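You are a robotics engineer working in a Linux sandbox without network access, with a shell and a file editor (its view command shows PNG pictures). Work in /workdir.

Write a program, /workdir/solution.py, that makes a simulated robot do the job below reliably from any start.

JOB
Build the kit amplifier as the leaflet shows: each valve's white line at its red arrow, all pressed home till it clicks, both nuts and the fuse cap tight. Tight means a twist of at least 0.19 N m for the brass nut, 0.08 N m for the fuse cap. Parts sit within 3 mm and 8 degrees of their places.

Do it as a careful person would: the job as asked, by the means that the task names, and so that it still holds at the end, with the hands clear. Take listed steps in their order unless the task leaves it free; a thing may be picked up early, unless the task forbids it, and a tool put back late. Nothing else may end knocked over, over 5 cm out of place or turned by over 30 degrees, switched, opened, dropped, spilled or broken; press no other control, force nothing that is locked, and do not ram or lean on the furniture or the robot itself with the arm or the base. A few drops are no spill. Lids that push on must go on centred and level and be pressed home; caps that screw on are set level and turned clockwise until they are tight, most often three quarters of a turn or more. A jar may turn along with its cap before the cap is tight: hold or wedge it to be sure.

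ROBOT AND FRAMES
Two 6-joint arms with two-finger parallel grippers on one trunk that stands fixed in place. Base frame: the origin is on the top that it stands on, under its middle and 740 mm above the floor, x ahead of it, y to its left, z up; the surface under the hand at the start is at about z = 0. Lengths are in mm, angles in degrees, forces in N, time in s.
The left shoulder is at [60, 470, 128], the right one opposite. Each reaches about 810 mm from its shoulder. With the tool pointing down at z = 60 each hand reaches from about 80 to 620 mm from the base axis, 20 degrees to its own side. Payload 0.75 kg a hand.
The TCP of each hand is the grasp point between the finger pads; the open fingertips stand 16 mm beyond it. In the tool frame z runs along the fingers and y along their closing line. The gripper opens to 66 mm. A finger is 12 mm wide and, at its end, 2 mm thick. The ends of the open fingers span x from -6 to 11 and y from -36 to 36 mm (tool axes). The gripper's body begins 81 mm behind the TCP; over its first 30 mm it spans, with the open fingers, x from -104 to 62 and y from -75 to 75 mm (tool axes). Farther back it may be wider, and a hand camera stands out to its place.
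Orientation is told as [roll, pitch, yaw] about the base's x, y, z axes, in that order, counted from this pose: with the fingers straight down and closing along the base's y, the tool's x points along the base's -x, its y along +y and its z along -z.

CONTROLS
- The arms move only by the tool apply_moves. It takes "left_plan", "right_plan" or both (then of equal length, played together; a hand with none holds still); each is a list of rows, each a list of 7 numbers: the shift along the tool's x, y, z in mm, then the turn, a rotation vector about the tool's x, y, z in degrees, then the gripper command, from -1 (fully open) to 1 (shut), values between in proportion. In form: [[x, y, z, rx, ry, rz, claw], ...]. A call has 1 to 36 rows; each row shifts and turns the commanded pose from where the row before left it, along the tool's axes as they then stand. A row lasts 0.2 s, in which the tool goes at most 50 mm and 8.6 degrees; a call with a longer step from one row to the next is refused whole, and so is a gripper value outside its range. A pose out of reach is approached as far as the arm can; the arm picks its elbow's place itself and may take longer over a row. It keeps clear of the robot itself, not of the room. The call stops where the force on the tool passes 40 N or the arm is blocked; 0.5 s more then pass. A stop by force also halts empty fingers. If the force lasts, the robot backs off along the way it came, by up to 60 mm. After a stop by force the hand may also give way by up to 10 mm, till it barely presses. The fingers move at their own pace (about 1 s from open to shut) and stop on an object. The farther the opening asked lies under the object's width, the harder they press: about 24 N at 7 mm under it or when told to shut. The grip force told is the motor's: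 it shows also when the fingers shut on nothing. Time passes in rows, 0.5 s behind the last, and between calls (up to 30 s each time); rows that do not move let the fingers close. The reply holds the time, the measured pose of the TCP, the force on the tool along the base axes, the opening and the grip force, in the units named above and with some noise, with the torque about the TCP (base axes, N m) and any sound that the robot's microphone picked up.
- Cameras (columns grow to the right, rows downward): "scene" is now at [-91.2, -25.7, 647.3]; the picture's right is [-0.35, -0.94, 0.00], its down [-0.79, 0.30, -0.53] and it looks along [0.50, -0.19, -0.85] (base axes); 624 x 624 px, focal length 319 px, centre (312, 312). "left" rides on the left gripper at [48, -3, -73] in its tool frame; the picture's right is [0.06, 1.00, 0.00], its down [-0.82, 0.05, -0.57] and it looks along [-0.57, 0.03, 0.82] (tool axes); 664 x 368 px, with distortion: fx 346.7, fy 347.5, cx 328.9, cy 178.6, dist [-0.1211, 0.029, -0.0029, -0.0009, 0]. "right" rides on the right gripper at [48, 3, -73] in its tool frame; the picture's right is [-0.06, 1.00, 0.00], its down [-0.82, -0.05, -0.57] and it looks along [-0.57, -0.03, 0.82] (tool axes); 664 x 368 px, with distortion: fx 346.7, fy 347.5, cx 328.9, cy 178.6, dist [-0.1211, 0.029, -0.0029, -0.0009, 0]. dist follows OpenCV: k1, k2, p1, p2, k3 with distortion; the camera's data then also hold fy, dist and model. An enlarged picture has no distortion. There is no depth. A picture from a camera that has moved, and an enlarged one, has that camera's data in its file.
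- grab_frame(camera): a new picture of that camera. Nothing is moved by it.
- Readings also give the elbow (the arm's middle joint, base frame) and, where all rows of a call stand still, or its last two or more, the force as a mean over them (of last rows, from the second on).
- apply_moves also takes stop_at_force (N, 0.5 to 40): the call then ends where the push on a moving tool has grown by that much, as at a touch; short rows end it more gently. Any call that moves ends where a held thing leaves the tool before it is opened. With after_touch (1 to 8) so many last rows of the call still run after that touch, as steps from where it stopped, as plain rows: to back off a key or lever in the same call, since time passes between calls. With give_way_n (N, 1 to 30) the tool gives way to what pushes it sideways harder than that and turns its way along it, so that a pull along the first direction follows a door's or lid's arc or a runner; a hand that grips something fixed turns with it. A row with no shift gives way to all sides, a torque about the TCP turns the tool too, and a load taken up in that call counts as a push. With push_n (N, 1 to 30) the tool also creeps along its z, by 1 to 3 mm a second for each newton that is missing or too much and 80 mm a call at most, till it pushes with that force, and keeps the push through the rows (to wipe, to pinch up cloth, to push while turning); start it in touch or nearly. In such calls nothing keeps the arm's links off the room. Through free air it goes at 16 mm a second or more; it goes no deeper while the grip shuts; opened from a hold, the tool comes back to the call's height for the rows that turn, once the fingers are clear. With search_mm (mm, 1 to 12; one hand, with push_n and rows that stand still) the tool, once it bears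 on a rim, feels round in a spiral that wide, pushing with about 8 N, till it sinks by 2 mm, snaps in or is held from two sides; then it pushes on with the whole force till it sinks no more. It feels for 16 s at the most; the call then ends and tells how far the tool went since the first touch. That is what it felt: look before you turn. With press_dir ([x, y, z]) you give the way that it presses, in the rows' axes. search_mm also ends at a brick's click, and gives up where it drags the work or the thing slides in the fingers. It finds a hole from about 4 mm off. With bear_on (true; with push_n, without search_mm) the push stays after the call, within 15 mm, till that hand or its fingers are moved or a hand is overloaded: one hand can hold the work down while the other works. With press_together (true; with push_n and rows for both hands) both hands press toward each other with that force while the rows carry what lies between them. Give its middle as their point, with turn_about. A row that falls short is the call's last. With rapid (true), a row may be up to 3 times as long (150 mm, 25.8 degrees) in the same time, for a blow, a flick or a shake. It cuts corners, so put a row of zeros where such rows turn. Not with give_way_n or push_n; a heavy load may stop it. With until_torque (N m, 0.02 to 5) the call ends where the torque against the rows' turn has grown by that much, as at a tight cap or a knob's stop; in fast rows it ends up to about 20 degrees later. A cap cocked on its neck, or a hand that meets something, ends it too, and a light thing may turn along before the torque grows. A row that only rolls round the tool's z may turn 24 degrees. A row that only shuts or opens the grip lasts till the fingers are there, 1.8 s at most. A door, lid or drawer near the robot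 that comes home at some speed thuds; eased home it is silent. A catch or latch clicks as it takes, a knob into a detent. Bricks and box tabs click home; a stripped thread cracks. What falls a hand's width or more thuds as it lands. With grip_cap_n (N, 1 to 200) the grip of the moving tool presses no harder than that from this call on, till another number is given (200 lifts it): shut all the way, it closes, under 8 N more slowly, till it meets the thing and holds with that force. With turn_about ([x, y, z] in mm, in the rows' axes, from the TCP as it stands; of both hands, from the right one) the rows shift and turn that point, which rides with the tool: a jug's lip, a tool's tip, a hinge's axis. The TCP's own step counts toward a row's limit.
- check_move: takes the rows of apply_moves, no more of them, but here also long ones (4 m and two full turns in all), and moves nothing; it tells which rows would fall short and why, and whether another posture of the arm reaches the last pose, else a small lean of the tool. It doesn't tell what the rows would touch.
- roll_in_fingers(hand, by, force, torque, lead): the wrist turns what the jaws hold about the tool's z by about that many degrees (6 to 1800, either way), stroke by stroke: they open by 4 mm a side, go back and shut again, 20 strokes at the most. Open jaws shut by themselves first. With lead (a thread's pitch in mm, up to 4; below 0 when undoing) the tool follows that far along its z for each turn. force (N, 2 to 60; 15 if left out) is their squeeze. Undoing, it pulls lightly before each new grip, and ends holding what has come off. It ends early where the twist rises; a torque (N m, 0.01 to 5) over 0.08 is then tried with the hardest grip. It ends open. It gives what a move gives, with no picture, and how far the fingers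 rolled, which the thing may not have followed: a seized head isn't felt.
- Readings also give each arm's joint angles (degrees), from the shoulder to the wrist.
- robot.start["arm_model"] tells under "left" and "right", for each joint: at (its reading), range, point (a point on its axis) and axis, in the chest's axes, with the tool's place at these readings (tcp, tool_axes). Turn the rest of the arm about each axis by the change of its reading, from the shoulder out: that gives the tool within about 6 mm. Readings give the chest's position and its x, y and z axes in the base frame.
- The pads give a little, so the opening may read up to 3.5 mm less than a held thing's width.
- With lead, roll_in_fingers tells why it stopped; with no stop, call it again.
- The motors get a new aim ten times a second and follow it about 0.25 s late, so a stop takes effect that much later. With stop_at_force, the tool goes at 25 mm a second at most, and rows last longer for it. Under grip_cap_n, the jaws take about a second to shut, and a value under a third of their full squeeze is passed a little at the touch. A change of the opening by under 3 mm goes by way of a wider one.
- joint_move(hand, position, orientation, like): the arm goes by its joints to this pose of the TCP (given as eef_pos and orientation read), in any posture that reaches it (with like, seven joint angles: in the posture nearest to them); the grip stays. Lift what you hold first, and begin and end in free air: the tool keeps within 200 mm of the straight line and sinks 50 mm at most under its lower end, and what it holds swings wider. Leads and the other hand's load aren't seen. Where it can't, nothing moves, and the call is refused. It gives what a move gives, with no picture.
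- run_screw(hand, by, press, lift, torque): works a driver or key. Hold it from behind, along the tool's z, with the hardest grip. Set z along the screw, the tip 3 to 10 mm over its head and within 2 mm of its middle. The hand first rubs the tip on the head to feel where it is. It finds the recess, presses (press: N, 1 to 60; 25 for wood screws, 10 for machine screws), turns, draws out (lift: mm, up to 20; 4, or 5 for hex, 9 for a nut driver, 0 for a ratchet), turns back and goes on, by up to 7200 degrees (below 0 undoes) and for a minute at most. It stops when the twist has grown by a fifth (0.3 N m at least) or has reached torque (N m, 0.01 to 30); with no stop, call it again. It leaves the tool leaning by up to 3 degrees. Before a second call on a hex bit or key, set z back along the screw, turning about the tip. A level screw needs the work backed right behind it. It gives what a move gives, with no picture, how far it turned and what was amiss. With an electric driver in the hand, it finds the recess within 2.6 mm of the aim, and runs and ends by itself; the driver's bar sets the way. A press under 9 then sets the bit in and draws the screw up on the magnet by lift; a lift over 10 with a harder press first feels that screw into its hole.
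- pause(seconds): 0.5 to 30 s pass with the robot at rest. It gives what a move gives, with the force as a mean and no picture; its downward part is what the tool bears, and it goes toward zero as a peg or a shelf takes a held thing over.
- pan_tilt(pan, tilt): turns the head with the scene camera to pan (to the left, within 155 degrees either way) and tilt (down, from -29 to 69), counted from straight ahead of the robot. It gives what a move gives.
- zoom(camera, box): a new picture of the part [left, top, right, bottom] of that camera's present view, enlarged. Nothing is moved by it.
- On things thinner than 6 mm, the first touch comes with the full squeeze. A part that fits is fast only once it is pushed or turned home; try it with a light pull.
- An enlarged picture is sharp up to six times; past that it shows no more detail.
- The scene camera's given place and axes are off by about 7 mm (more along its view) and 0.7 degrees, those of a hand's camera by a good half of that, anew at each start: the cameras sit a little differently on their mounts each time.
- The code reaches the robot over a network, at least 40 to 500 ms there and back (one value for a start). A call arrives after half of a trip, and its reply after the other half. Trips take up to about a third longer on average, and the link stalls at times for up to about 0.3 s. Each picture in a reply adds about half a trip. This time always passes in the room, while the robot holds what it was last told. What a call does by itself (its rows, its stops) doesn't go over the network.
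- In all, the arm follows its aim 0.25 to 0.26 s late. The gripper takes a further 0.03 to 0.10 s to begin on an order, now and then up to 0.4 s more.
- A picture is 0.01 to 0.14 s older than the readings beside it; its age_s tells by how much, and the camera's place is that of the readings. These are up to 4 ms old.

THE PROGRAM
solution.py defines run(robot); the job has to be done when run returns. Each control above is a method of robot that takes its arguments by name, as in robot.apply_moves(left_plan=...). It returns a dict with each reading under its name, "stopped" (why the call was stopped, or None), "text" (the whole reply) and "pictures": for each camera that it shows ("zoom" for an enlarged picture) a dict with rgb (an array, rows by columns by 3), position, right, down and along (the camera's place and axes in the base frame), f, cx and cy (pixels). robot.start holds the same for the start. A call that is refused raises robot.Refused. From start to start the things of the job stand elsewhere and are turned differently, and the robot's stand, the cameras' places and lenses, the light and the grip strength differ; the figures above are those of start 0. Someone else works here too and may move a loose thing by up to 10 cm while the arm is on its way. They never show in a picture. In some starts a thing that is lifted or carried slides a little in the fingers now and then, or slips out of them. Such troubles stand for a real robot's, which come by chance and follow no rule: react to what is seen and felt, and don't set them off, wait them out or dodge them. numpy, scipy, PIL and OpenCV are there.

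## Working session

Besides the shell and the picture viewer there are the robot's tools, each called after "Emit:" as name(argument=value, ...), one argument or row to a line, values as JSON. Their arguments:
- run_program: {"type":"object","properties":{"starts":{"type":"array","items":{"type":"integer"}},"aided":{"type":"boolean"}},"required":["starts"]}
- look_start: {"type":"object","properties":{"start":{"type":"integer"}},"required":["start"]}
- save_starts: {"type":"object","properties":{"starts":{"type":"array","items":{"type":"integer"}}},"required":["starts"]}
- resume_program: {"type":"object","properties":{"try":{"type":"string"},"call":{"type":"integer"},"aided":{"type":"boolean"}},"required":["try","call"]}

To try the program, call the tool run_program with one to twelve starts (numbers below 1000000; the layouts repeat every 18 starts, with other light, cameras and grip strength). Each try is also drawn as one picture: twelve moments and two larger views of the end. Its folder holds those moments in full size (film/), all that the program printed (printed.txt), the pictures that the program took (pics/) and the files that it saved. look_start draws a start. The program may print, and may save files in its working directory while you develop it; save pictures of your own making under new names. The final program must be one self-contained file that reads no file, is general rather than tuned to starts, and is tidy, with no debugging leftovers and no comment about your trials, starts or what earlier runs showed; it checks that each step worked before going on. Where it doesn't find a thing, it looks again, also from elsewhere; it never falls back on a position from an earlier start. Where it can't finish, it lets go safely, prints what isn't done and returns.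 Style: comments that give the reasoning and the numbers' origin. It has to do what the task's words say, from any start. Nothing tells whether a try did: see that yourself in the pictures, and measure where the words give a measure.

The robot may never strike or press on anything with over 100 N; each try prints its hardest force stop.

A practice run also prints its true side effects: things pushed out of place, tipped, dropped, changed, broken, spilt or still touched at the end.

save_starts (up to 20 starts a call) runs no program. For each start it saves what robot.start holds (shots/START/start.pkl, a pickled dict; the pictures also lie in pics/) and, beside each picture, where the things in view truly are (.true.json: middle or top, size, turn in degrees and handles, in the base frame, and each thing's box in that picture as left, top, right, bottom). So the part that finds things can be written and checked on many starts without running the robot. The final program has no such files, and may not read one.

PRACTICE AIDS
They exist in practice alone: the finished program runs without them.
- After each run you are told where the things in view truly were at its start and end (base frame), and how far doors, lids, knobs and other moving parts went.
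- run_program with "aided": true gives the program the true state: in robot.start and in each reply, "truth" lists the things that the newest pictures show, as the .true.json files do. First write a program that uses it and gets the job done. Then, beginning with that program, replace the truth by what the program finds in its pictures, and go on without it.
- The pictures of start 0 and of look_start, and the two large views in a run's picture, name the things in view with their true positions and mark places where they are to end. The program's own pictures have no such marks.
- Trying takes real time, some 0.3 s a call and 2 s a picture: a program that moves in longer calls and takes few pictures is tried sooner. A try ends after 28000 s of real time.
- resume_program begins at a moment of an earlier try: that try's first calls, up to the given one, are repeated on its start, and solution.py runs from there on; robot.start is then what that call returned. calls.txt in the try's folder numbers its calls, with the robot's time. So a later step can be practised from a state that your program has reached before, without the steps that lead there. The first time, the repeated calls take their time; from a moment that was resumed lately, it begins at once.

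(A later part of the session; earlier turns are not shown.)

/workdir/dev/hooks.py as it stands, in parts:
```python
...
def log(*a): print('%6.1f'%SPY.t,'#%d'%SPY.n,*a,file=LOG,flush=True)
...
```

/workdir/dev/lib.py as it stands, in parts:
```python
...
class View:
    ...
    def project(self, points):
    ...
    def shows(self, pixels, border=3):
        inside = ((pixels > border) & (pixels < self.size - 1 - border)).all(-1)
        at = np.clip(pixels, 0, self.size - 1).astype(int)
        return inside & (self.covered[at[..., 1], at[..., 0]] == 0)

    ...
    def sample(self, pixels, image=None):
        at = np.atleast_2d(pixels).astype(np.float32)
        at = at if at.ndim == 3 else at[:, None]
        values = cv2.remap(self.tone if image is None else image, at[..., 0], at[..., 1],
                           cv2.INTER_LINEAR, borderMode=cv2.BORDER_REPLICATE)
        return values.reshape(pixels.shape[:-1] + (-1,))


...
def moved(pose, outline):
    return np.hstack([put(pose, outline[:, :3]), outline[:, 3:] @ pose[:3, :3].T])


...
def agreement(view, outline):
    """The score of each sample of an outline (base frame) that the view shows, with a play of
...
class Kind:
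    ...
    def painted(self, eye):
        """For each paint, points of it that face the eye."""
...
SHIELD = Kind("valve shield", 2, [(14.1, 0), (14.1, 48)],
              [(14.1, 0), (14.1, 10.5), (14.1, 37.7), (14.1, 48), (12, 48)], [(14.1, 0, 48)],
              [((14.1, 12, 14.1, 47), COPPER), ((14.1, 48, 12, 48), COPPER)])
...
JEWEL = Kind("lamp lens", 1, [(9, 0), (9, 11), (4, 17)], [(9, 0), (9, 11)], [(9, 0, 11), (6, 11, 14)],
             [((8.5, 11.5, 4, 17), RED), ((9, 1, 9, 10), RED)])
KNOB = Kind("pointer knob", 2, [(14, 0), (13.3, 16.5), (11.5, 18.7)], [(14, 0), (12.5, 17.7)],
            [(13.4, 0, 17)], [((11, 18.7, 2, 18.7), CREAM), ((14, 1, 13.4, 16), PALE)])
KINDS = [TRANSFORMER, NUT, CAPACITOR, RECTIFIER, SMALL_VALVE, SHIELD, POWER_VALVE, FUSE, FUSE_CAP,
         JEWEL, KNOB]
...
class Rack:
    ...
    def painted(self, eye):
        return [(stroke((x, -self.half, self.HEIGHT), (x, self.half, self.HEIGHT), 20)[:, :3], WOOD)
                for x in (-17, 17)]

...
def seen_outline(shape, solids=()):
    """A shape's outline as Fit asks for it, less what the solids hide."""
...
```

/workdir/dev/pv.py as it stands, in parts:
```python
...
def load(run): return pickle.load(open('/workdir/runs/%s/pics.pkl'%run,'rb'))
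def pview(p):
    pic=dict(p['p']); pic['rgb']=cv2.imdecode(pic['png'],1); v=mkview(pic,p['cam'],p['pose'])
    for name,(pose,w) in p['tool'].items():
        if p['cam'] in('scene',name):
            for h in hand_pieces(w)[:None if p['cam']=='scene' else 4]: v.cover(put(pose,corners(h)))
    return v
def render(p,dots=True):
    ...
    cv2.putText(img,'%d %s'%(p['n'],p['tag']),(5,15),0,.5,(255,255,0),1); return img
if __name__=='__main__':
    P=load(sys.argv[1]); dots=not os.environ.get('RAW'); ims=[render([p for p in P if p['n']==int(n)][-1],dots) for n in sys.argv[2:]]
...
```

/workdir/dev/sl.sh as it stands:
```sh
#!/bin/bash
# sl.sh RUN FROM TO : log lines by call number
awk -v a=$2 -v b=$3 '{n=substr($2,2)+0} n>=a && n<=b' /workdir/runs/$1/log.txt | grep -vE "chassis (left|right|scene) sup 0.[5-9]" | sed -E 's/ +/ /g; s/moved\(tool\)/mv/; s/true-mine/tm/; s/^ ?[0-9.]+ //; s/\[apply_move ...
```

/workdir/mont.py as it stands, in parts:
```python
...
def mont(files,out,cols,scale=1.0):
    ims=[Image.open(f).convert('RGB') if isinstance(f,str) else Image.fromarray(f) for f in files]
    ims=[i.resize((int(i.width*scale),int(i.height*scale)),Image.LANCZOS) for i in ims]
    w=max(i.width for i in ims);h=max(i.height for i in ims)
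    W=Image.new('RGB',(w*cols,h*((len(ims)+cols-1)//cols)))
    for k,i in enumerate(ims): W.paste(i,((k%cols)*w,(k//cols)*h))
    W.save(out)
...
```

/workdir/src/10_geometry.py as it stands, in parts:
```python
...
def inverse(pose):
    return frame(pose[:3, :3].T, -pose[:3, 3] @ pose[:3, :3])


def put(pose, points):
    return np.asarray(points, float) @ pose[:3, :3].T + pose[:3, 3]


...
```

```bash
cd /workdir && n=$(grep -n "PICK lamp lens" runs/026_start144/log.txt | head -1 | sed -E 's/.*#([0-9]+).*/\1/'); dev/sl.sh 026_start144 $n 1570 150 | cut -c1-150 | awk 'NR<22 || /look|hold|heard|inserted/' | head -48; python3 - <<'E'
import sys; sys.path[:0]=['/workdir/dev']
from pv import *
P=load('026_start144')
L=[p for p in P if 'kind' in p and KINDS[p['kind']] is JEWEL]
print([(p['n'],p['tag']) for p in L])
g=lambda P,n:[p for p in P if p['n']==n][-1]
mont([render(p) for p in L[:4]]+[render(g(P,1617)),render(g(P,1744))],'/workdir/tmp/v.png',2,1)
E
```

```text
#1338 PICK lamp lens right at [ 270.8 -623.8 8.5] lean 0 tilt 0 open 36.0 score 0.89
#1341 look locate 0.79 mv [-3.3 -3.5 -0. ] turn 0.0 w 36.2 no truth
#1347 MOUNT lamp lens [-115. -68.]
#1350 look check_hold 0.26 mv [0.6 0.1 0.2] turn 0.1 w 16.9 no truth
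#1350 hold [ 4.4 0.1 0. 0.2 -12.1 0. ] no truth
#1357 dip(6) -1.1 miss [-0.9 -0.2] [ 0.8 -0.1 7.1 -0. -0.3 -0.3] F [0.0, -1.1, 1.9] [0.07, -0.12, 0.04] w 16.9 
#1358 nudge 3.4 [ 0.8 -0.1 6.9 -0. -0.3 -0.3] F [0.3, 0.5, 4.8] [0.0, 0.02, 0.1] w 16.9 
#1361 dip(2) -1.3 miss [-0.3 0.1] [ 1.1 0. 6.9 -0. -0. -0.1] F [-0.3, -3.3, 5.8] [0.07, -0.16, 0.02] w 16.9 
#1362 nudge 3.2 [ 1.3 0.1 6.5 0. -0.2 -0. ] F [-0.2, -1.1, 6.6] [0.04, -0.12, -0.06] w 16.9 
#1372 dip(9) -1.2 miss [-1.5 -2. ] [ 1.5 -0. 7. 0.4 -0.8 -0.2] F [-2.6, -4.6, 3.5] [0.38, -0.19, 0.06] w 16.9 
#1373 nudge 3.3 [ 1.6 0.1 6.7 0.4 -0.9 -0.2] F [0.5, -4.3, 4.9] [0.48, -0.16, 0.2] w 16.9 
#1381 dip(7) -0.2 miss [ 0.1 -0.1] [ 0.7 -0.6 8. 0.3 -0.2 0.1] F [-1.2, -5.8, 6.4] [0.07, -0.09, 0.09] w 16.9 
#1382 nudge 4.3 [ 1.1 -0.4 6.7 0.5 -0.5 0.1] F [0.7, -0.5, 2.6] [-0.05, -0.06, 0.17] w 16.9 
#1383 nudge 3.0 [ 1.2 -0.4 6.5 0.5 -0.6 0.2] F [-1.5, -5.7, 5.9] [0.25, -0.26, 0.1] w 16.9 
#1393 dip(9) -1.5 miss [-0.7 0.2] [ 0.8 -0.1 6.7 -0.7 -0.3 -0.4] F [-2.1, -4.7, 2.6] [0.1, -0.06, 0.08] w 16.9 
#1394 nudge 3.0 [ 1.1 -0.2 6.3 -0.6 -0.5 -0.5] F [-1.9, -4.8, 10.0] [0.25, -0.08, 0.14] w 16.9 
#1404 dip(9) -1.6 miss [0.7 1. ] [ 1.1 0.2 6.6 -0. 0.4 0.1] F [-0.2, 0.5, 1.7] [0.0, -0.06, 0.01] w 16.9 
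#1405 nudge 2.9 [1. 0. 6.3 0.1 0. 0.2] F [0.1, -1.6, 4.8] [-0.14, -0.04, 0.04] w 16.9 
#1415 dip(9) -0.8 miss [-2. -3.5] [ 0.8 -0.1 7.4 0.2 -0.7 0.4] F [-4.4, -8.9, 3.5] [0.49, -0.13, 0.11] w 16.9 
#1416 nudge 3.7 [ 0.9 -0.1 7. 0.2 -0.9 0.6] F [-5.0, -14.4, 4.8] [0.87, -0.36, 0.09] w 16.9 
#1417 inserted False ['snap', 'snap', 'snap'] tool lean 13
#1419 look check_hold 0.64 mv [-0.1 -0.1 -0.1] turn 0.2 w 16.9 no truth
#1419 hold [-0.1 -0. -0.1 0.2 0.1 0. ] no truth
#1483 heard: pop
#1496 inserted False ['snap', 'snap', 'pop'] tool lean 10
#1499 look check_hold 0.45 mv [-0.1 -0.1 -0. ] turn 0.2 w 16.6 no truth
#1499 hold [ 1.3 -1.6 3.1 -0. -12.1 -0. ] no truth
#1501 look check_hold 0.51 mv [0. 0.1 0. ] turn 0.1 w 16.6 no truth
#1501 hold [ 0. 0. 0. -0.1 0.1 0. ] no truth
#1545 inserted False ['snap', 'snap', 'pop'] tool lean 26
#1548 look check_hold 0.50 mv [2. 0.1 0.9] turn 0.0 w 16.6 no truth
#1548 hold [ 6.6 1.6 -10.2 -0.1 -0. 0. ] no truth
[(1341, 'locate'), (1350, 'check_hold'), (1419, 'check_hold'), (1499, 'check_hold'), (1501, 'check_hold'), (1548, 'check_hold'), (1617, 'check_hold'), (1691, 'locate'), (1706, 'locate'), (1712, 'check_hold'), (1714, 'check_hold'), (1720, 'locate'), (1726, 'check_hold'), (1728, 'check_hold'), (1734, 'locate'), (1744, 'check_hold'), (1758, 'confirm')]
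```

View /workdir/tmp/v.png

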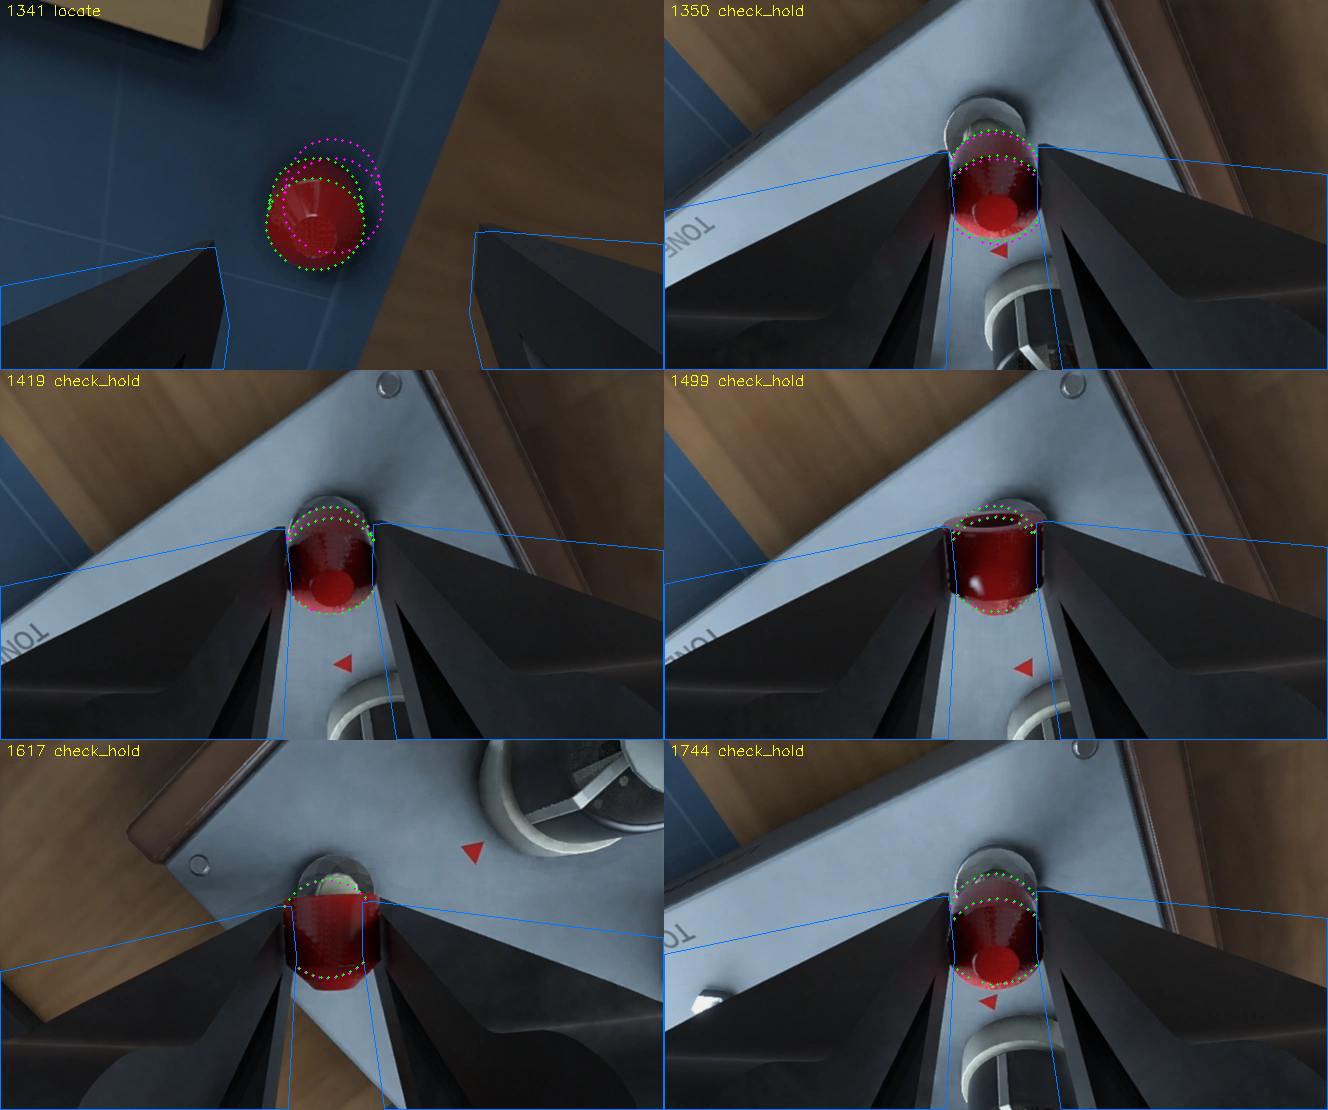

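```bash
cd /workdir && cat > tmp/j1.py <<'E'
import sys,glob; sys.path[:0]=['/workdir/dev']
from pv import *
np.set_printoptions(precision=2,suppress=True,linewidth=200)
f='/workdir/tmp/jewel.pkl'
if not os.path.exists(f):
    S=[]
    for g in sorted(glob.glob('/workdir/runs/02[3456]_*/pics.pkl')):
        for p in load(g.split('/')[-2]):
            if 'seen' in p and KINDS[p['kind']] in (JEWEL,KNOB): p['run']=g.split('/')[-2]; S.append(p)
    pickle.dump(S,open(f,'wb'))
S=pickle.load(open(f,'rb'))
def parts(v,k,pose):
    e=agreement(v,moved(pose,seen_outline(k)(v,pose))); out=[e.mean(),len(e)]
    for points,colour in k.painted(put(inverse(pose),v.eye)):
        px=v.project(put(pose,points)); px=px[v.shows(px)]
        if len(px)>3:
            r,g,b=np.log(v.sample(px,v.rgb)+6.).T; t=np.stack([r-g,b-g,(r+g+b)/3],1)
            off=abs(t-np.clip(t,*np.transpose(colour)))@(1.5,1.5,.4); out+=[np.percentile(off,40),np.median(t,0)]
    return out
if __name__=='__main__':
  for k in (JEWEL,KNOB):
    L=sorted([p for p in S if KINDS[p['kind']] is k],key=lambda p:p['score'])
    print(k.name,len(L))
    for p in L[:9]: print(p['run'][9:],p['n'],p['tag'],'%.2f'%p['score'],*[np.round(x,2) for x in parts(pview(p),k,p['seen'])])
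E
python3 tmp/j1.py
```

```text
lamp lens 85
161 1136 check_hold 0.19 0.58 43 0.05 [ 0.95 -0.09  3.11] 0.55 [ 0.38 -0.04  4.02]
144 1744 check_hold 0.19 0.53 40 0.03 [1.21 0.07 2.98] 0.82 [0.17 0.11 4.34]
144 1350 check_hold 0.26 0.62 40 0.0 [1.   0.1  3.72] 0.59 [0.32 0.12 4.28]
144 1691 locate 0.32 0.33 75 0.0 [1.4  0.04 4.31] 0.0 [1.48 0.05 4.27]
72 1223 check_hold 0.35 0.63 44 0.02 [1.2  0.   3.42] 0.28 [0.55 0.06 4.07]
127 879 check_hold 0.41 0.73 45 0.0 [1.31 0.05 3.58] 0.31 [0.49 0.11 4.28]
144 1617 check_hold 0.43 0.34 23 0.0 [1.32 0.04 3.71]
84 1166 check_hold 0.44 0.62 40 0.0 [ 1.43 -0.05  3.63] 0.19 [0.62 0.05 4.52]
149 1204 check_hold 0.44 0.52 40 0.0 [1.62 0.03 3.15] 0.34 [0.48 0.07 4.13]
pointer knob 216
133 1126 check_hold 0.45 0.38 87 0.0 [ 0.01 -0.13  5.04] 0.0 [ 0.05 -0.15  4.91]
146 1468 check_hold 0.46 0.43 91 0.0 [ 0.01 -0.18  5.05] 0.0 [-0.02 -0.08  4.83]
152 1072 locate 0.48 0.68 118 0.16 [ 0.03 -0.12  4.43] 0.05 [ 0.12 -0.24  4.07]
144 1847 check_hold 0.48 0.45 95 0.0 [-0.06 -0.05  4.83] 0.0 [-0.07 -0.03  4.57]
152 1086 locate 0.50 0.67 118 0.15 [ 0.03 -0.12  4.48] 0.03 [ 0.12 -0.25  4.12]
161 1219 check_hold 0.51 0.59 98 0.08 [-0.05 -0.21  4.63] 0.0 [-0.06 -0.16  4.35]
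72 1262 check_hold 0.51 0.5 97 0.0 [ 0.02 -0.11  4.91] 0.0 [ 0.   -0.07  4.67]
139 1181 check_hold 0.51 0.52 95 0.03 [-0.02 -0.12  4.74] 0.0 [-0.01 -0.12  4.94]
77 1187 check_hold 0.54 0.59 85 0.12 [-0.01 -0.2   4.5 ] 0.0 [ 0.06 -0.25  4.59]
```

```bash
cd /workdir && dev/sl.sh 026_start146 39 470 150 | grep -vE "nudge|SURVEY|RECOVER|permits|stroke" | awk '/dip\(/{c++; if(c>2) next} !/dip\(/{c=0} {print}' | cut -c1-140 | head -120
```

```text
#39 missing [] racks 3 leaflets 2 fallen ['rectifier valve', 'small valve'] min score 0.50
#39 PICK transformer left at [112.6 208. 22. ] lean 0 tilt 0 open 66.0 score 0.89
#41 look locate 0.79 mv [ 1.8 0.4 -0.1] turn 0.0 w 65.9 tm [-0.9 0.4 -0.1] yaw 153 tilt 0 z [0.0, 44.0]
#48 MOUNT transformer [-113. 58.]
#49  the held thing left the tool
#49 TROUBLE  the held thing left the tool; the commanded pose is now the measured one ['follow', 'travel', 'mount', 'deliver', 'advance']
#63 missing [] racks 3 leaflets 2 fallen ['rectifier valve', 'small valve'] min score 0.50
#63 PICK transformer left at [106.4 212.7 22. ] lean 0 tilt 0 open 66.0 score 0.89
#65 look locate 0.77 mv [ 1.8 0.6 -0.1] turn 0.0 w 65.6 tm [-0.7 0.5 -0.1] yaw 137 tilt 0 z [0.0, 44.0]
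#72 MOUNT transformer [-113. 58.]
#74 look check_hold 0.69 mv [ 0.4 0.8 -0.5] turn 0.6 w 53.1 tm [-0.4 1. -0.3] yaw 138 tilt 1 z [117.0, 162.0]
#74 hold [ 2.5 0.1 -2.3 -0.1 -0.9 -0. ] tm [-0.8 -0.9 -2.1] yaw 138 tilt 1 z [117.0, 162.0]
#80 dip(5) -1.9 miss [ 0.1 -0.7] [-0.8 -1.3 56.1 -0. 0.2 -0.3] F [1.9, -1.7, -3.1] [0.13, 0.07, -0.07] w 52.9 
#82 lower -2 [ 1.7 -0.4 1.8 -0. 0.1 -0.1] F [4.2, -3.1, 2.7] [0.34, 0.46, -0.09] w 52.0 
#83 press 6 [ 1.6 -0.5 1.8 -0. 0.2 -0.1] F [1.93, -1.71, 4.23] [0.39, 0.56, -0.06] w 51.8 unsynced
#83 inserted True [] tool lean 1
#88 look confirm 0.74 mv [-0.1 0.3 -0.6] turn 0.7 w 66.0 tm [-0.2 0.3 -0.6] yaw -77 tilt 0 z [50.0, 94.0]
#88 mounted tm [0. 0. 0.] yaw -77 tilt 0 z [50.0, 94.0] likeness 0.72
#88 PICK transformer left at [375.9 277.8 22. ] lean 0 tilt 0 open 66.0 score 0.87
#90 look locate 0.65 mv [ 0.2 0.2 -0. ] turn 0.0 w 66.0 tm [0.6 0.3 0.2] yaw -59 tilt 0 z [0.0, 44.0]
#99 SET DOWN [135. 55. 0.]
#101 look check_hold 0.72 mv [ 0.4 -0. -1. ] turn 0.4 w 55.5 tm [-1.1 -0.1 1.7] yaw -59 tilt 0 z [14.0, 58.0]
#101 hold [ 0.4 0.1 -1. 0.4 0. -0. ] tm [-1.1 -0.1 1.7] yaw -59 tilt 0 z [14.0, 58.0]
#103 dip(2) -1.2 miss [-0.7 -0. ] F [0.3, 0.6, -4.4] [0.09, 0.05, -0.04] w 55.5 
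#105 PICK transformer right at [134.3 56.1 22. ] lean 0 tilt 0 open 66.0 score 0.87
#108 look locate 0.83 mv [ 1.6 -1.2 -0.1] turn 0.0 w 66.0 tm [0.1 0.1 0.1] yaw -59 tilt 0 z [0.0, 44.0]
#115 MOUNT transformer [113. 58.]
#117 look check_hold 0.22 mv [-8.6 -0.5 0.2] turn 0.4 w 52.1 tm [ -4. 4.4 -12.9] yaw -54 tilt 41 z [84.0, 165.0]
#117 hold [ -0.6 2.1 -2.6 4. -12.2 0.4] tm [ -5.4 10.4 -16. ] yaw -54 tilt 41 z [84.0, 165.0]
#127 dip(9) -0.8 miss [ 1.5 -1.4] [-13.2 -3.1 57.2 0.7 1. -1.6] F [0.9, 2.6, 6.5] [-0.07, 0.2, -0.05] w 51.5 
#129 lower -2 [-26.4 -6.1 -9.1 0.5 1.5 -2.4] F [2.2, -2.8, -5.7] [0.07, 0.08, -0.03] w 51.5 
#130 press 6 [-24.5 -8.4 -15.7 -0.5 0.9 -2.2] F [3.3, -0.55, -0.19] [-0.12, 0.51, -0.02] w 51.5 unsynced
#131 press 6 [-24.5 -8.4 -15.7 -0.5 1. -2.2] F [2.99, -0.73, 4.92] [0.03, 0.39, -0.04] w 51.5 unsynced
#132 went: [0.9, 4.7, 0.0]
#132 press 8 {'search_mm': 5} [-20.6 -11.6 -15.5 -0.7 0.5 -0.2] F [1.24, -1.4, 6.26] [-0.16, 0.26, -0.26] w 51.5 unsynced
#132 inserted False [] tool lean 13
#133 lower 68 F [1.0, 1.1, -4.1] [0.11, -0.04, 0.0] w 51.5 unsynced
#135 look check_hold 0.19 mv [6.7 2.7 1.9] turn 0.1 w 51.5 tm [ 5.3 3.5 20. ] yaw -135 tilt 174 z [135.0, 185.0]
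#137 chassis right sup 0.22 hits 30 [ 0.2 -0.6 -0.1 0. 0. 0. ] UNSOUND (False,) False
#137 chassis right sup 0.23 hits 32 [ 0.3 -0.6 -0.1 0. 0. 0.1] UNSOUND (True,) False
#137 TROUBLE the chassis is not where it was seen ['sight_chassis', 'mount', 'deliver', 'advance', 'build']
#138 SET DOWN [ 495. -515. 0.]
#140 look check_hold 0.17 mv [6.6 5. 2. ] turn 0.0 w 51.5 tm [ 9.5 1.3 15.1] yaw -135 tilt 174 z [18.0, 68.0]
#146 dip(5) -4.3 miss [-0.5 -1.2] F [-2.4, -0.2, -6.1] [0.09, -0.08, 0.0] w 51.5 
#159 missing [] racks 3 leaflets 2 fallen ['rectifier valve', 'small valve'] min score 0.50
#159 PICK transformer right at [ 491.7 -518.1 22. ] lean 0 tilt 0 open 66.0 score 0.87
#161 look locate 0.45 mv [ 5.5 -0.6 0. ] turn 0.0 w 65.6 tm [ 1.6 -2.7 0. ] yaw -136 tilt 180 z [0.0, 44.0]
#168 MOUNT transformer [113. 58.]
#170 look check_hold 0.49 mv [-0.3 -0. -0.2] turn 0.0 w 51.6 tm [ 2.2 -1.2 0.3] yaw -135 tilt 180 z [113.0, 157.0]
#170 hold [ 1.7 -0.8 0.2 0. -9. 0. ] tm [ 1.6 -1.7 0.7] yaw -135 tilt 180 z [113.0, 157.0]
#176 dip(5) -0.5 miss [ 0.5 -0.6] [ 0.2 2.2 57.5 0.7 -0.3 -0.3] F [-4.7, -5.9, -5.2] [0.08, -0.05, -0.02] w 51.6 
#183 dip(5) -0.3 miss [-0.6 0. ] [-0.9 0.4 57.7 0.1 -0.5 -0.2] F [1.8, 2.5, -0.4] [-0.12, 0.01, -0.03] w 51.6 
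#228 inserted False [] tool lean 9
#229 lower 68 F [0.3, 0.3, -4.5] [-0.08, 0.02, -0.04] w 51.6 
#230 look check_hold 0.61 mv [0.1 0. 0.1] turn 0.7 w 51.6 tm [ 1.8 -1.4 1. ] yaw -135 tilt 171 z [118.0, 173.0]
#230 hold [ 0. 0. 0.1 -0. 0.7 -0. ] tm [ 1.8 -1.4 1. ] yaw -135 tilt 171 z [118.0, 173.0]
#235 dip(4) -0.3 miss [ 0.2 -0.5] [-0.2 1.9 57.7 0.4 -0.2 0. ] F [-2.6, -3.8, -4.7] [-0.04, 0.1, -0.06] w 51.6 
#243 dip(6) -0.2 miss [-0. 0.9] [-1. -0.9 57.8 -0.1 -0.3 0.3] F [-1.3, -2.0, -4.2] [0.07, -0.05, 0.01] w 51.6 
#283 lower -2 [ 2.1 0.1 -5.2 -0.1 0.1 -0.1] F [6.7, 7.2, -4.0] [0.0, 0.05, -0.09] w 51.6 
#284 press 6 [ 1.8 -0.3 -8.4 -0.8 0.1 0.2] F [4.55, 4.99, 0.37] [-0.26, 0.24, 0.04] w 51.6 unsynced
#285 press 6 [ 1.8 -0.4 -8.4 -0.9 0.1 0.2] F [2.74, 2.95, 4.27] [-0.23, 0.21, 0.08] w 51.6 unsynced
#286 went: [0.8, 0.5, -2.8]
#286 press 8 {'search_mm': 5} [ 1.8 -0.6 -11.1 0.2 -0.1 0. ] F [-1.77, -1.73, 6.14] [0.02, -0.27, -0.12] w 51.6 unsynced
#286 inserted False [] tool lean 8
#287 lower 68 F [5.1, 5.8, -2.5] [0.0, 0.11, 0.02] w 51.6 unsynced
#289 look check_hold 0.44 mv [3.2 1. 0.4] turn 0.5 w 51.6 tm [-5.2 -1.9 11.5] yaw -136 tilt 177 z [139.0, 187.0]
#289 hold [ 4.6 0.7 -11.5 -0.3 -8.4 -0. ] tm [-3.3 -2.9 -0.2] yaw -137 tilt 177 z [139.0, 187.0]
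#289 SWUNG
#289 MOUNT transformer [113. 58.]
#291 look check_hold 0.71 mv [-0.2 -0. 0.1] turn 0.9 w 51.6 tm [-2.5 -2.7 0. ] yaw -136 tilt 172 z [114.0, 169.0]
#291 hold [-0.2 -0. 0.2 -0.1 0.9 -0. ] tm [-2.5 -2.7 0. ] yaw -136 tilt 172 z [114.0, 169.0]
#298 dip(6) 1.0 miss [ 0.4 -0.6] [-0.7 -0.6 59. -0.1 0. -0.2] F [-3.0, -3.0, -1.2] [0.07, -0.06, -0.02] w 51.6 
#305 dip(5) 1.2 miss [ 0.4 -0.3] [-1.4 -1.2 59.2 -0.6 -0.3 0.2] F [-3.7, -3.7, -4.5] [0.06, -0.1, -0.02] w 51.6 
#315 lower -2 [ 1.8 -1.5 -0. -0.3 0.1 -0. ] F [2.9, 4.9, 0.8] [-0.18, 0.17, 0.0] w 51.6 
#316 press 6 [ 1.9 -1.7 0.1 -0.6 -0.1 0.1] F [2.09, 3.43, 5.3] [-0.27, 0.38, -0.01] w 51.6 unsynced
#316 inserted True [] tool lean 16
#321 look confirm 0.38 mv [-0.5 -2.4 -0.1] turn 0.2 w 66.0 tm [-2.7 -2.7 -0.1] yaw 74 tilt 180 z [50.0, 94.0]
#321 TROUBLE the transformer leans on a rim ['confirm', 'mount', 'deliver', 'advance', 'build']
#332 missing [] racks 3 leaflets 2 fallen ['transformer', 'rectifier valve', 'small valve'] min score 0.50
#332 PICK transformer right at [ 372.3 -130.9 77.4] lean 12 tilt 0 open 66.0 score 0.87
#334 look locate 0.43 mv [ 6.3 -2.1 -3.1] turn 0.4 w 66.0 tm [ 3.9 2.8 -7.3] yaw 75 tilt 180 z [50.0, 94.0]
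#335 PICK transformer right at [ 367.9 -136.3 79.4] lean 12 tilt 12 open 66.0 score 0.87
#337 look locate 0.46 mv [-0.9 -3.5 0. ] turn 0.0 w 66.0 tm [ 0.4 1.9 -7.3] yaw 75 tilt 180 z [50.0, 94.0]
#348 MOUNT transformer [113. 58.]
#350 look check_hold 0.64 mv [0.6 0. 0.6] turn 1.7 w 53.7 tm [-2.4 1.2 -6.4] yaw 77 tilt 172 z [104.0, 155.0]
#350 hold [0.1 0.1 0.5 0.3 1.7 0. ] tm [-2.4 1.2 -6.4] yaw 77 tilt 172 z [104.0, 155.0]
#354 dip(3) -3.2 miss [-0.2 -0.1] [ 0.2 -0.5 54.8 -0.2 0.2 -0.3] F [-1.4, -0.9, -5.5] [0.07, 0.0, -0.01] w 53.4 
#355 lower -2 [ 5.4 -0.3 4.1 0.3 -0.8 -0.6] F [2.5, 1.6, 2.2] [-0.25, 0.07, -0.05] w 52.5 
#356 press 6 [ 5.4 -0.4 4.1 0.4 -0.8 -0.5] F [2.61, 2.72, 4.39] [-0.37, 0.21, -0.06] w 52.5 unsynced
#357 went: [1.6, -0.1, -3.2]
#357 press 8 {'search_mm': 5} [ 7. 0.8 0.8 1. -0.8 1.5] F [-0.48, -2.15, 6.3] [-0.63, 0.15, -0.18] w 51.9 unsynced
#357 inserted False [] tool lean 11
#358 lower 68 F [-1.7, -1.0, -5.2] [0.05, -0.02, 0.01] w 51.9 unsynced
#360 look check_hold 0.58 mv [-8.1 -0.5 -1.9] turn 0.1 w 51.9 tm [ 1.4 -0.9 -1.5] yaw 86 tilt 179 z [122.0, 168.0]
#360 hold [-0.1 -0.2 -6.1 -0.2 -6.7 -0. ] tm [-3.1 1.2 -6.9] yaw 86 tilt 179 z [122.0, 168.0]
#365 dip(4) -5.4 miss [ 0.2 -0.6] [ 0.9 -1.3 52.6 -0.7 0.3 -0.4] F [-1.1, -2.0, -5.7] [-0.04, -0.11, 0.0] w 51.9 
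#366 lower -2 [ 4.7 -0.4 5.3 0.4 -0.6 -0.6] F [-0.9, -4.1, 3.8] [-0.06, -0.17, 0.01] w 51.5 
#367 press 6 [ 4.7 -0.4 5.4 0.4 -0.7 -0.6] F [1.22, 0.13, 4.88] [-0.23, 0.2, -0.03] w 51.5 unsynced
#368 went: [-0.4, 0.4, -2.4]
#368 press 8 {'search_mm': 5} [ 4.7 -0.2 3.1 0.2 -1.5 -0.3] F [1.52, -4.34, 6.12] [-0.05, -0.05, 0.02] w 51.6 unsynced
#368 inserted False [] tool lean 19
#369 lower 68 F [0.7, -0.3, -5.4] [-0.02, 0.07, -0.08] w 51.6 unsynced
#371 look check_hold 0.73 mv [-1.3 0. -0.9] turn 1.6 w 51.6 tm [-1.7 0.5 -5.4] yaw 89 tilt 174 z [116.0, 166.0]
#371 hold [-1.7 -0. -1. -0.2 1.6 -0. ] tm [-1.7 0.5 -5.4] yaw 89 tilt 174 z [116.0, 166.0]
#377 dip(5) -6.6 miss [ 0.2 -0.8] [ 0.1 -1. 51.4 -0.8 0.6 -0.3] F [-1.4, -0.9, -6.9] [0.01, 0.06, 0.06] w 51.6 
#378 lower -2 [ 3.3 0. 3.1 0.4 -0.6 -0.2] F [-1.9, -2.0, 1.5] [-0.2, -0.02, 0.04] w 51.6 
#379 press 6 [ 3.3 0. 3.1 0.4 -0.6 -0.2] F [-0.99, -0.93, 4.49] [-0.42, 0.23, 0.01] w 51.6 unsynced
#380 went: [-0.9, 0.1, -2.7]
#380 press 8 {'search_mm': 5} [ 3.4 -0.4 0.2 0.2 -1.9 -0.9] F [1.81, -3.97, 6.16] [-0.09, -0.24, -0.01] w 51.6 unsynced
#380 inserted False [] tool lean 17
#381 lower 68 F [1.5, 2.3, -5.0] [0.0, 0.08, 0.0] w 51.6 unsynced
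#382 TROUBLE the transformer does not go home ['mount', 'deliver', 'advance', 'build', 'run']
#383 SET DOWN [ 495. -485. 0.]
#386 look check_hold 0.73 mv [-2.9 -0.2 -0.6] turn 0.5 w 51.6 tm [-0.2 0.1 -3.2] yaw 90 tilt 174 z [8.0, 57.0]
#386 hold [-2.8 -0.2 -0.5 -0.1 -0.5 0. ] tm [-0.2 0.1 -3.2] yaw 90 tilt 174 z [8.0, 57.0]
#388 dip(2) 2.4 miss [ 1.3 -1.3] F [-8.7, 1.4, -2.6] [0.06, -0.11, 0.0] w 51.6 
#401 missing [] racks 3 leaflets 2 fallen ['rectifier valve', 'small valve'] min score 0.50
#401 PICK transformer right at [ 496.4 -486.2 22. ] lean 0 tilt 0 open 66.0 score 0.87
#403 look locate 0.47 mv [-1.9 0.9 0. ] turn 0.0 w 65.8 tm [-1.4 0.5 -0. ] yaw 90 tilt 180 z [0.0, 44.0]
#411 MOUNT transformer [113. 58.]
```

```bash
cd /workdir && for s in 144 146 147 149 156 161; do echo == $s; grep END runs/026_start$s/log.txt | sed -E 's/ +/ /g' | cut -d' ' -f4- | grep -E "tilt ([3-9]|[0-9][0-9]+) |knob|fuse cap" | cut -c1-90; done; python3 - <<'E'
import sys; sys.path[:0]=['/workdir/dev']
from pv import *
P=load('026_start146')
g=lambda P,n:[p for p in P if p['n']==n]
print([(p['n'],p['tag']) for p in P if 110<p['n']<145])
mont([render(g(P,117)[0]),render(g(P,118)[0]),render(g(P,135)[0]),render(g(P,161)[0]),render(g(P,321)[0]),render(g(P,108)[0])],'/workdir/tmp/v.png',2,1)
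E
```

```text
== 144
fuse cap true-mine [0.7 1. 0. ] yaw 52 tilt 0 z [60.0, 90.0]
pointer knob no truth
pointer knob no truth
== 146
transformer true-mine [-1. -0. -0.] yaw 161 tilt 180 z [50.0, 94.0]
capacitor true-mine [-0.1 -2.1 1.5] yaw -119 tilt 3 z [51.0, 111.0]
fuse cap true-mine [-1. 0.2 -0. ] yaw -151 tilt 0 z [60.0, 90.0]
pointer knob true-mine [-1.3 60.2 0.7] yaw -1 tilt 0 z [53.0, 72.0]
pointer knob true-mine [-0.5 0.2 0.6] yaw -1 tilt 0 z [53.0, 72.0]
== 147
capacitor true-mine [-0. -1. 1.5] yaw 143 tilt 3 z [51.0, 111.0]
fuse cap true-mine [ 0. -0. -0.1] yaw -22 tilt 0 z [60.0, 90.0]
pointer knob true-mine [ -0.2 -60. 0.7] yaw -1 tilt 0 z [53.0, 72.0]
pointer knob true-mine [-0. 0. 0.6] yaw -1 tilt 0 z [53.0, 72.0]
== 149
valve shield true-mine [-0.2 -1. -0. ] yaw -70 tilt 180 z [50.0, 98.0]
fuse cap true-mine [0.2 0.1 0. ] yaw 161 tilt 0 z [60.0, 90.0]
pointer knob true-mine [ 0. -0.8 0.6] yaw -3 tilt 0 z [53.0, 72.0]
pointer knob true-mine [-57.5 16.2 0.6] yaw -3 tilt 0 z [53.0, 72.0]
== 156
fuse cap true-mine [ 0.3 -0.9 -0. ] yaw 35 tilt 0 z [60.0, 90.0]
pointer knob true-mine [-59.7 -2.1 0.6] yaw 2 tilt 0 z [53.0, 72.0]
pointer knob true-mine [0.3 0.1 0.7] yaw 2 tilt 0 z [53.0, 72.0]
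== 161
capacitor true-mine [1.6 1.6 1.5] yaw -61 tilt 4 z [51.0, 111.0]
fuse cap true-mine [0.5 1.7 0. ] yaw 136 tilt 0 z [60.0, 90.0]
pointer knob true-mine [60.1 7.1 0.6] yaw -1 tilt 0 z [53.0, 72.0]
pointer knob true-mine [0.3 1.1 0.7] yaw -1 tilt 0 z [53.0, 72.0]
[(117, 'check_hold'), (118, 'sight_chassis'), (135, 'check_hold'), (136, 'check_hold'), (137, 'sight_chassis'), (140, 'check_hold'), (141, 'check_hold')]
```

View /workdir/tmp/v.png

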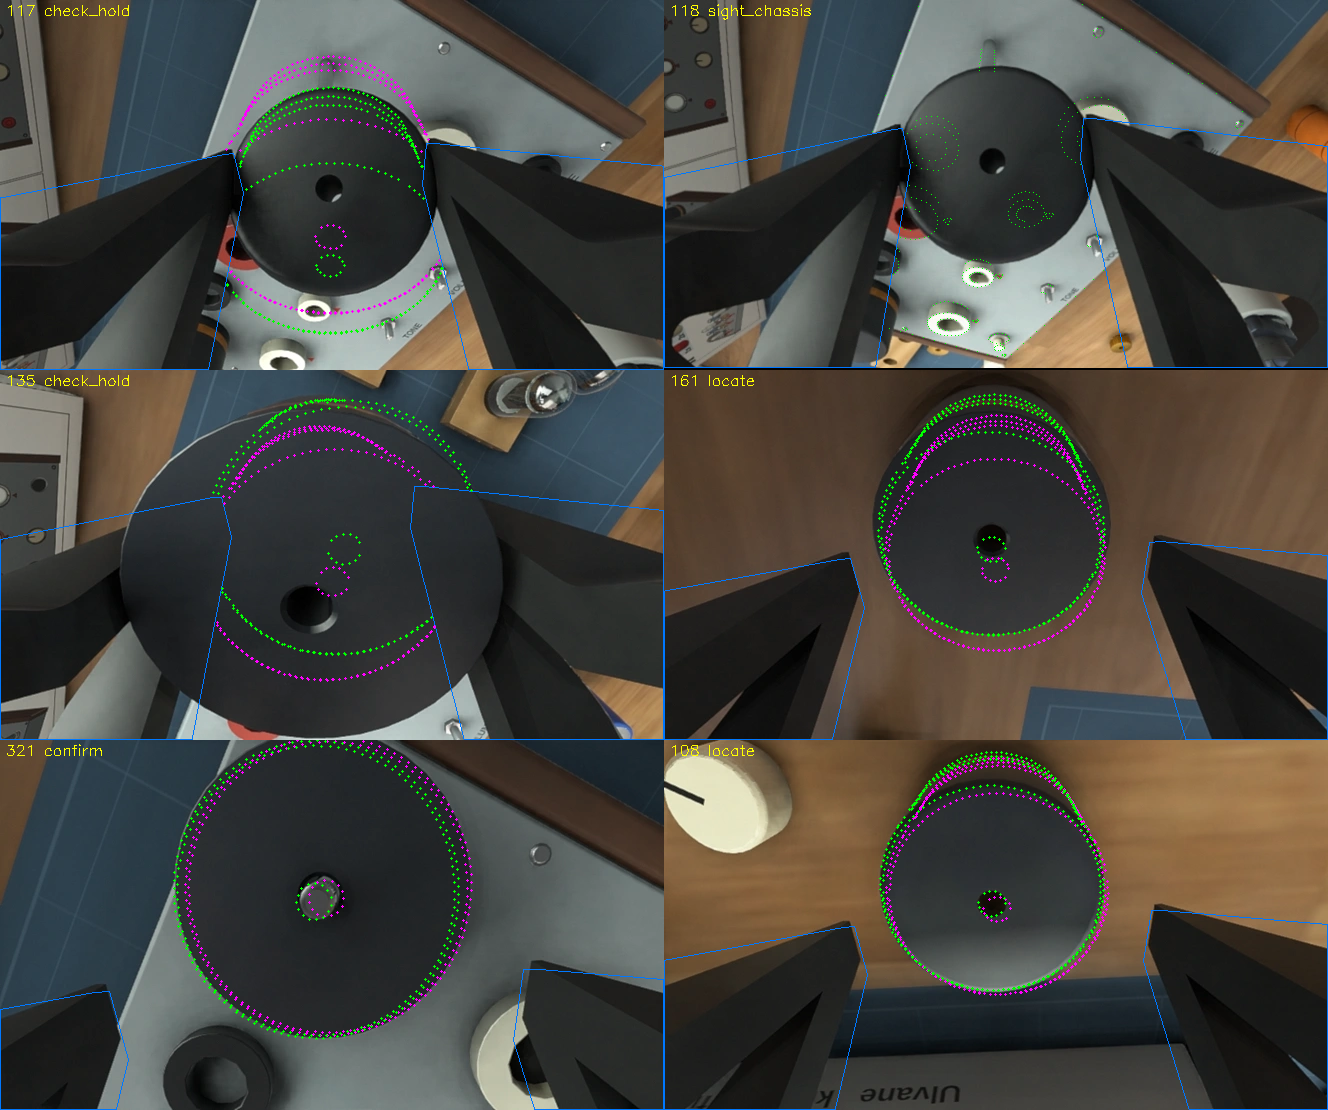

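```bash
cd /workdir && dev/sl.sh 026_start149 750 900 150 | grep -vE "nudge|SURVEY|RECOVER|permits|stroke" | cut -c1-140 | head -60; python3 - <<'E'
import sys; sys.path[:0]=['/workdir/dev']
from pv import *
P=load('026_start149')
L=[p for p in P if 750<p['n']<860 and ('kind' in p and KINDS[p['kind']] is SHIELD or p['tag']=='glance')]
print([(p['n'],p['tag']) for p in L])
mont([render(p,False) for p in L[:8]],'/workdir/tmp/v.png',2,1)
E
```

```text
#752 dip(5) -2.3 miss [-0.5 0.1] F [0.7, -2.0, -0.3] [-0.02, 0.08, -0.04] w 26.7 
#754 PICK valve shield right at [ 45.4 -186.6 24. ] lean 0 tilt 0 open 46.0 score 0.87
#756 look locate 0.21 mv [-2.8 7.6 -0. ] turn 0.0 w 45.7 tm [ 14.6 1.9 -10. ] yaw 42 tilt 90 z [-4.0, 33.0]
#757 TROUBLE the valve shield is not where it was seen ['locate', 'pick', 'deliver', 'advance', 'build']
#768 missing [] racks 3 leaflets 2 fallen ['power valve', 'valve shield'] min score 0.56
#768 PICK valve shield right at [ 199.2 -500.4 24. ] lean 0 tilt 12 open 46.0 score 0.88
#770 look locate 0.72 mv [2. 0.5 0.5] turn 0.0 w 45.7 tm [ 4.2 -0.3 -0.1] yaw -101 tilt 0 z [0.0, 48.0]
#776 MOUNT valve shield [35. -8.]
#778 look check_hold 0.74 mv [-0. 0.4 0.2] turn 0.8 w 26.9 tm [-0.2 -0.2 -1. ] yaw -102 tilt 1 z [113.0, 162.0]
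#778 hold [ 0. 0.1 0.2 -0.8 -0.1 -0. ] tm [-0.2 -0.2 -1. ] yaw -102 tilt 1 z [113.0, 162.0]
#786 dip(7) -3.8 miss [-0.6 0.4] [ 0.4 -1.3 54.2 -0.2 0.1 -0.1] F [1.4, 0.3, 1.3] [-0.06, 0.03, -0.03] w 26.9 
#790 dip(4) -0.1 miss [-0.5 0.3] [ 0.2 0. 7.6 0.2 -0.2 -0.6] F [-0.3, -2.8, 0.7] [-0.1, -0.07, -0.02] w 26.9 
#791 heard: snap
#791 inserted True ['snap', 'snap', 'snap'] tool lean 11
#795 look confirm 0.79 mv [-0.1 0.4 0.6] turn 0.6 w 46.0 tm [-0.5 0.7 0.6] yaw 108 tilt 0 z [50.0, 98.0]
#795 mounted tm [-0.4 0.3 0. ] yaw 108 tilt 0 z [50.0, 98.0] likeness 0.78
#795 PRESS HOME small valve right
#804 dip(7) 1.1 miss [0.5 0.5] F [-1.6, -2.4, 6.5] [-0.11, 0.06, 0.01] w 0.0 
#805 heard: pop
#812 heard: snap
#812 dip(7) 1.2 miss [0.4 0.6] F [0.4, 0.3, 6.9] [-0.17, 0.07, 0.02] w 0.0 
#813 pressed 1.2 ['snap', 'pop', 'snap']
#813 PICK valve shield right at [ 61.5 -176. 14.3] lean 88 tilt 45 open 46.0 score 0.79
#815 look locate 0.69 mv [ 1.3 -0. -0.7] turn 1.3 w 45.6 tm [-0.3 -0.3 -0.4] yaw -88 tilt 90 z [-4.0, 33.0]
#823 look check_hold 0.69 mv [-0.1 -0.1 0.2] turn 0.0 w 27.0 tm [-0.3 -0.9 -0.4] yaw -116 tilt 90 z [20.0, 57.0]
#823 hold [-0.1 -0.1 0.2 -0.1 0. -0. ] tm [-0.3 -0.9 -0.4] yaw -116 tilt 90 z [20.0, 57.0]
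#823 SET DOWN [ 45. -245. 0.]
#825 look check_hold 0.63 mv [0.9 0.5 0.9] turn 1.0 w 27.0 tm [ 2.4 -1.5 -0.1] yaw -30 tilt 179 z [18.0, 67.0]
#825 hold [0.5 0.2 0.2 0.3 0.9 0. ] tm [ 2. -2.1 -0.4] yaw -30 tilt 179 z [18.0, 67.0]
#830 dip(5) 0.5 miss [ 0.8 -0.9] F [-0.2, -1.9, 8.5] [-0.03, 0.01, 0.0] w 27.0 
#832 PICK valve shield right at [ 46. -245.8 24. ] lean 0 tilt 0 open 46.0 score 0.79
#834 look locate 0.74 mv [-0.5 1.2 0. ] turn 0.0 w 45.8 tm [ 1. -2.3 -0.4] yaw -30 tilt 180 z [0.0, 48.0]
#839 MOUNT valve shield [-35. -8.]
#841 look check_hold 0.46 mv [-0.1 0.1 0.1] turn 0.4 w 26.3 tm [-0.8 -0.5 -0.7] yaw -30 tilt 179 z [120.0, 168.0]
#841 hold [-2.7 -0.1 5.9 0.1 1.5 -0. ] tm [-2.9 -0.4 5.1] yaw -30 tilt 179 z [120.0, 168.0]
#850 dip(8) -5.7 miss [-0.4 0.4] [ 1.1 -1.5 52.3 -1.2 -0.6 0.4] F [-2.1, -5.7, -3.6] [-0.01, -0.06, 0.03] w 26.3 
#853 dip(3) -5.1 miss [ 0.3 -0.3] [ 0. 0.4 2.6 -0.4 -0. 0.2] F [3.6, 7.2, 0.6] [0.01, 0.0, 0.04] w 26.3 
#854 lower 2 [0.2 0.6 2.4 0.2 0.1 0.2] F [2.8, 5.7, 1.2] [-0.04, 0.03, 0.08] w 26.3 
#855 lower -2 [ 0.5 0.7 -2.4 0.2 0.1 0.1] F [-0.3, -2.6, -2.2] [0.14, -0.01, 0.02] w 26.3 
#856 heard: snap
#856 press 11 [ 1. 1.8 -5.4 0.7 0.3 0. ] F [0.42, -1.43, 9.0] [-0.58, 0.11, 0.03] w 26.3 unsynced
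#856 inserted True ['pop', 'snap', 'snap'] tool lean 2
#861 look confirm 0.78 mv [-0.4 -0. 0.5] turn 0.1 w 46.3 tm [-0.5 -1. 0.5] yaw -70 tilt 180 z [50.0, 98.0]
#861 mounted tm [-0.2 -1. -0. ] yaw -70 tilt 180 z [50.0, 98.0] likeness 0.76
#861 PRESS HOME small valve right
#868 dip(5) 0.3 miss [-0. -0.7] F [0.3, -0.2, 3.4] [-0.09, 0.08, 0.02] w 0.1 
#869 pressed 0.3 ['pop', 'snap', 'snap']
#869 PICK power valve right at [ 481.7 -457.1 47.5] lean 0 tilt 0 open 47.0 score 0.64
#871 look locate 0.65 mv [-1.6 1.6 0. ] turn 0.0 w 46.8 tm [2.8 2.5 0.1] yaw -53 tilt 0 z [0.0, 95.0]
#881 look check_hold 0.66 mv [-0.2 0.6 -0.1] turn 0.8 w 28.3 tm [ 0.4 -0.5 -0.5] yaw -53 tilt 1 z [188.0, 284.0]
#881 hold [-0.1 0.8 -0.1 0.7 -0.3 -0. ] tm [ 0.4 -0.5 -0.5] yaw -53 tilt 1 z [188.0, 284.0]
#882 look find_line 0.66 mv [0. 0.1 0. ] turn 0.2 w 28.3 tm [ 0.3 -0.5 -0.5] yaw -53 tilt 1 z [188.0, 284.0]
#882 contrast max 2 at 98 -> (None, False)
#884 look find_line 0.64 mv [-1. -1.4 0.4] turn 0.1 w 28.3 tm [0.4 0.8 0.4] yaw -53 tilt 0 z [190.0, 285.0]
#884 contrast max 1 at 41 -> (None, False)
#886 look find_line 0.59 mv [ 1. -1.6 0.3] turn 0.3 w 28.3 tm [-0.1 0.6 -0.4] yaw -53 tilt 1 z [190.0, 285.0]
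#886 contrast max 101 at 216 -> (np.float64(216.2185246293495), False)
#888 look find_line 0.61 mv [ 0.9 -0.7 0.1] turn 0.5 w 28.3 tm [ 0.8 -0.2 0.2] yaw -53 tilt 1 z [190.0, 285.0]
#888 contrast max 96 at 216 -> (np.float64(216.16056761612418), True)
#888 line True
[(756, 'locate'), (757, 'glance'), (770, 'locate'), (778, 'check_hold'), (795, 'confirm'), (815, 'locate'), (823, 'check_hold'), (825, 'check_hold'), (834, 'locate'), (841, 'check_hold')]
```

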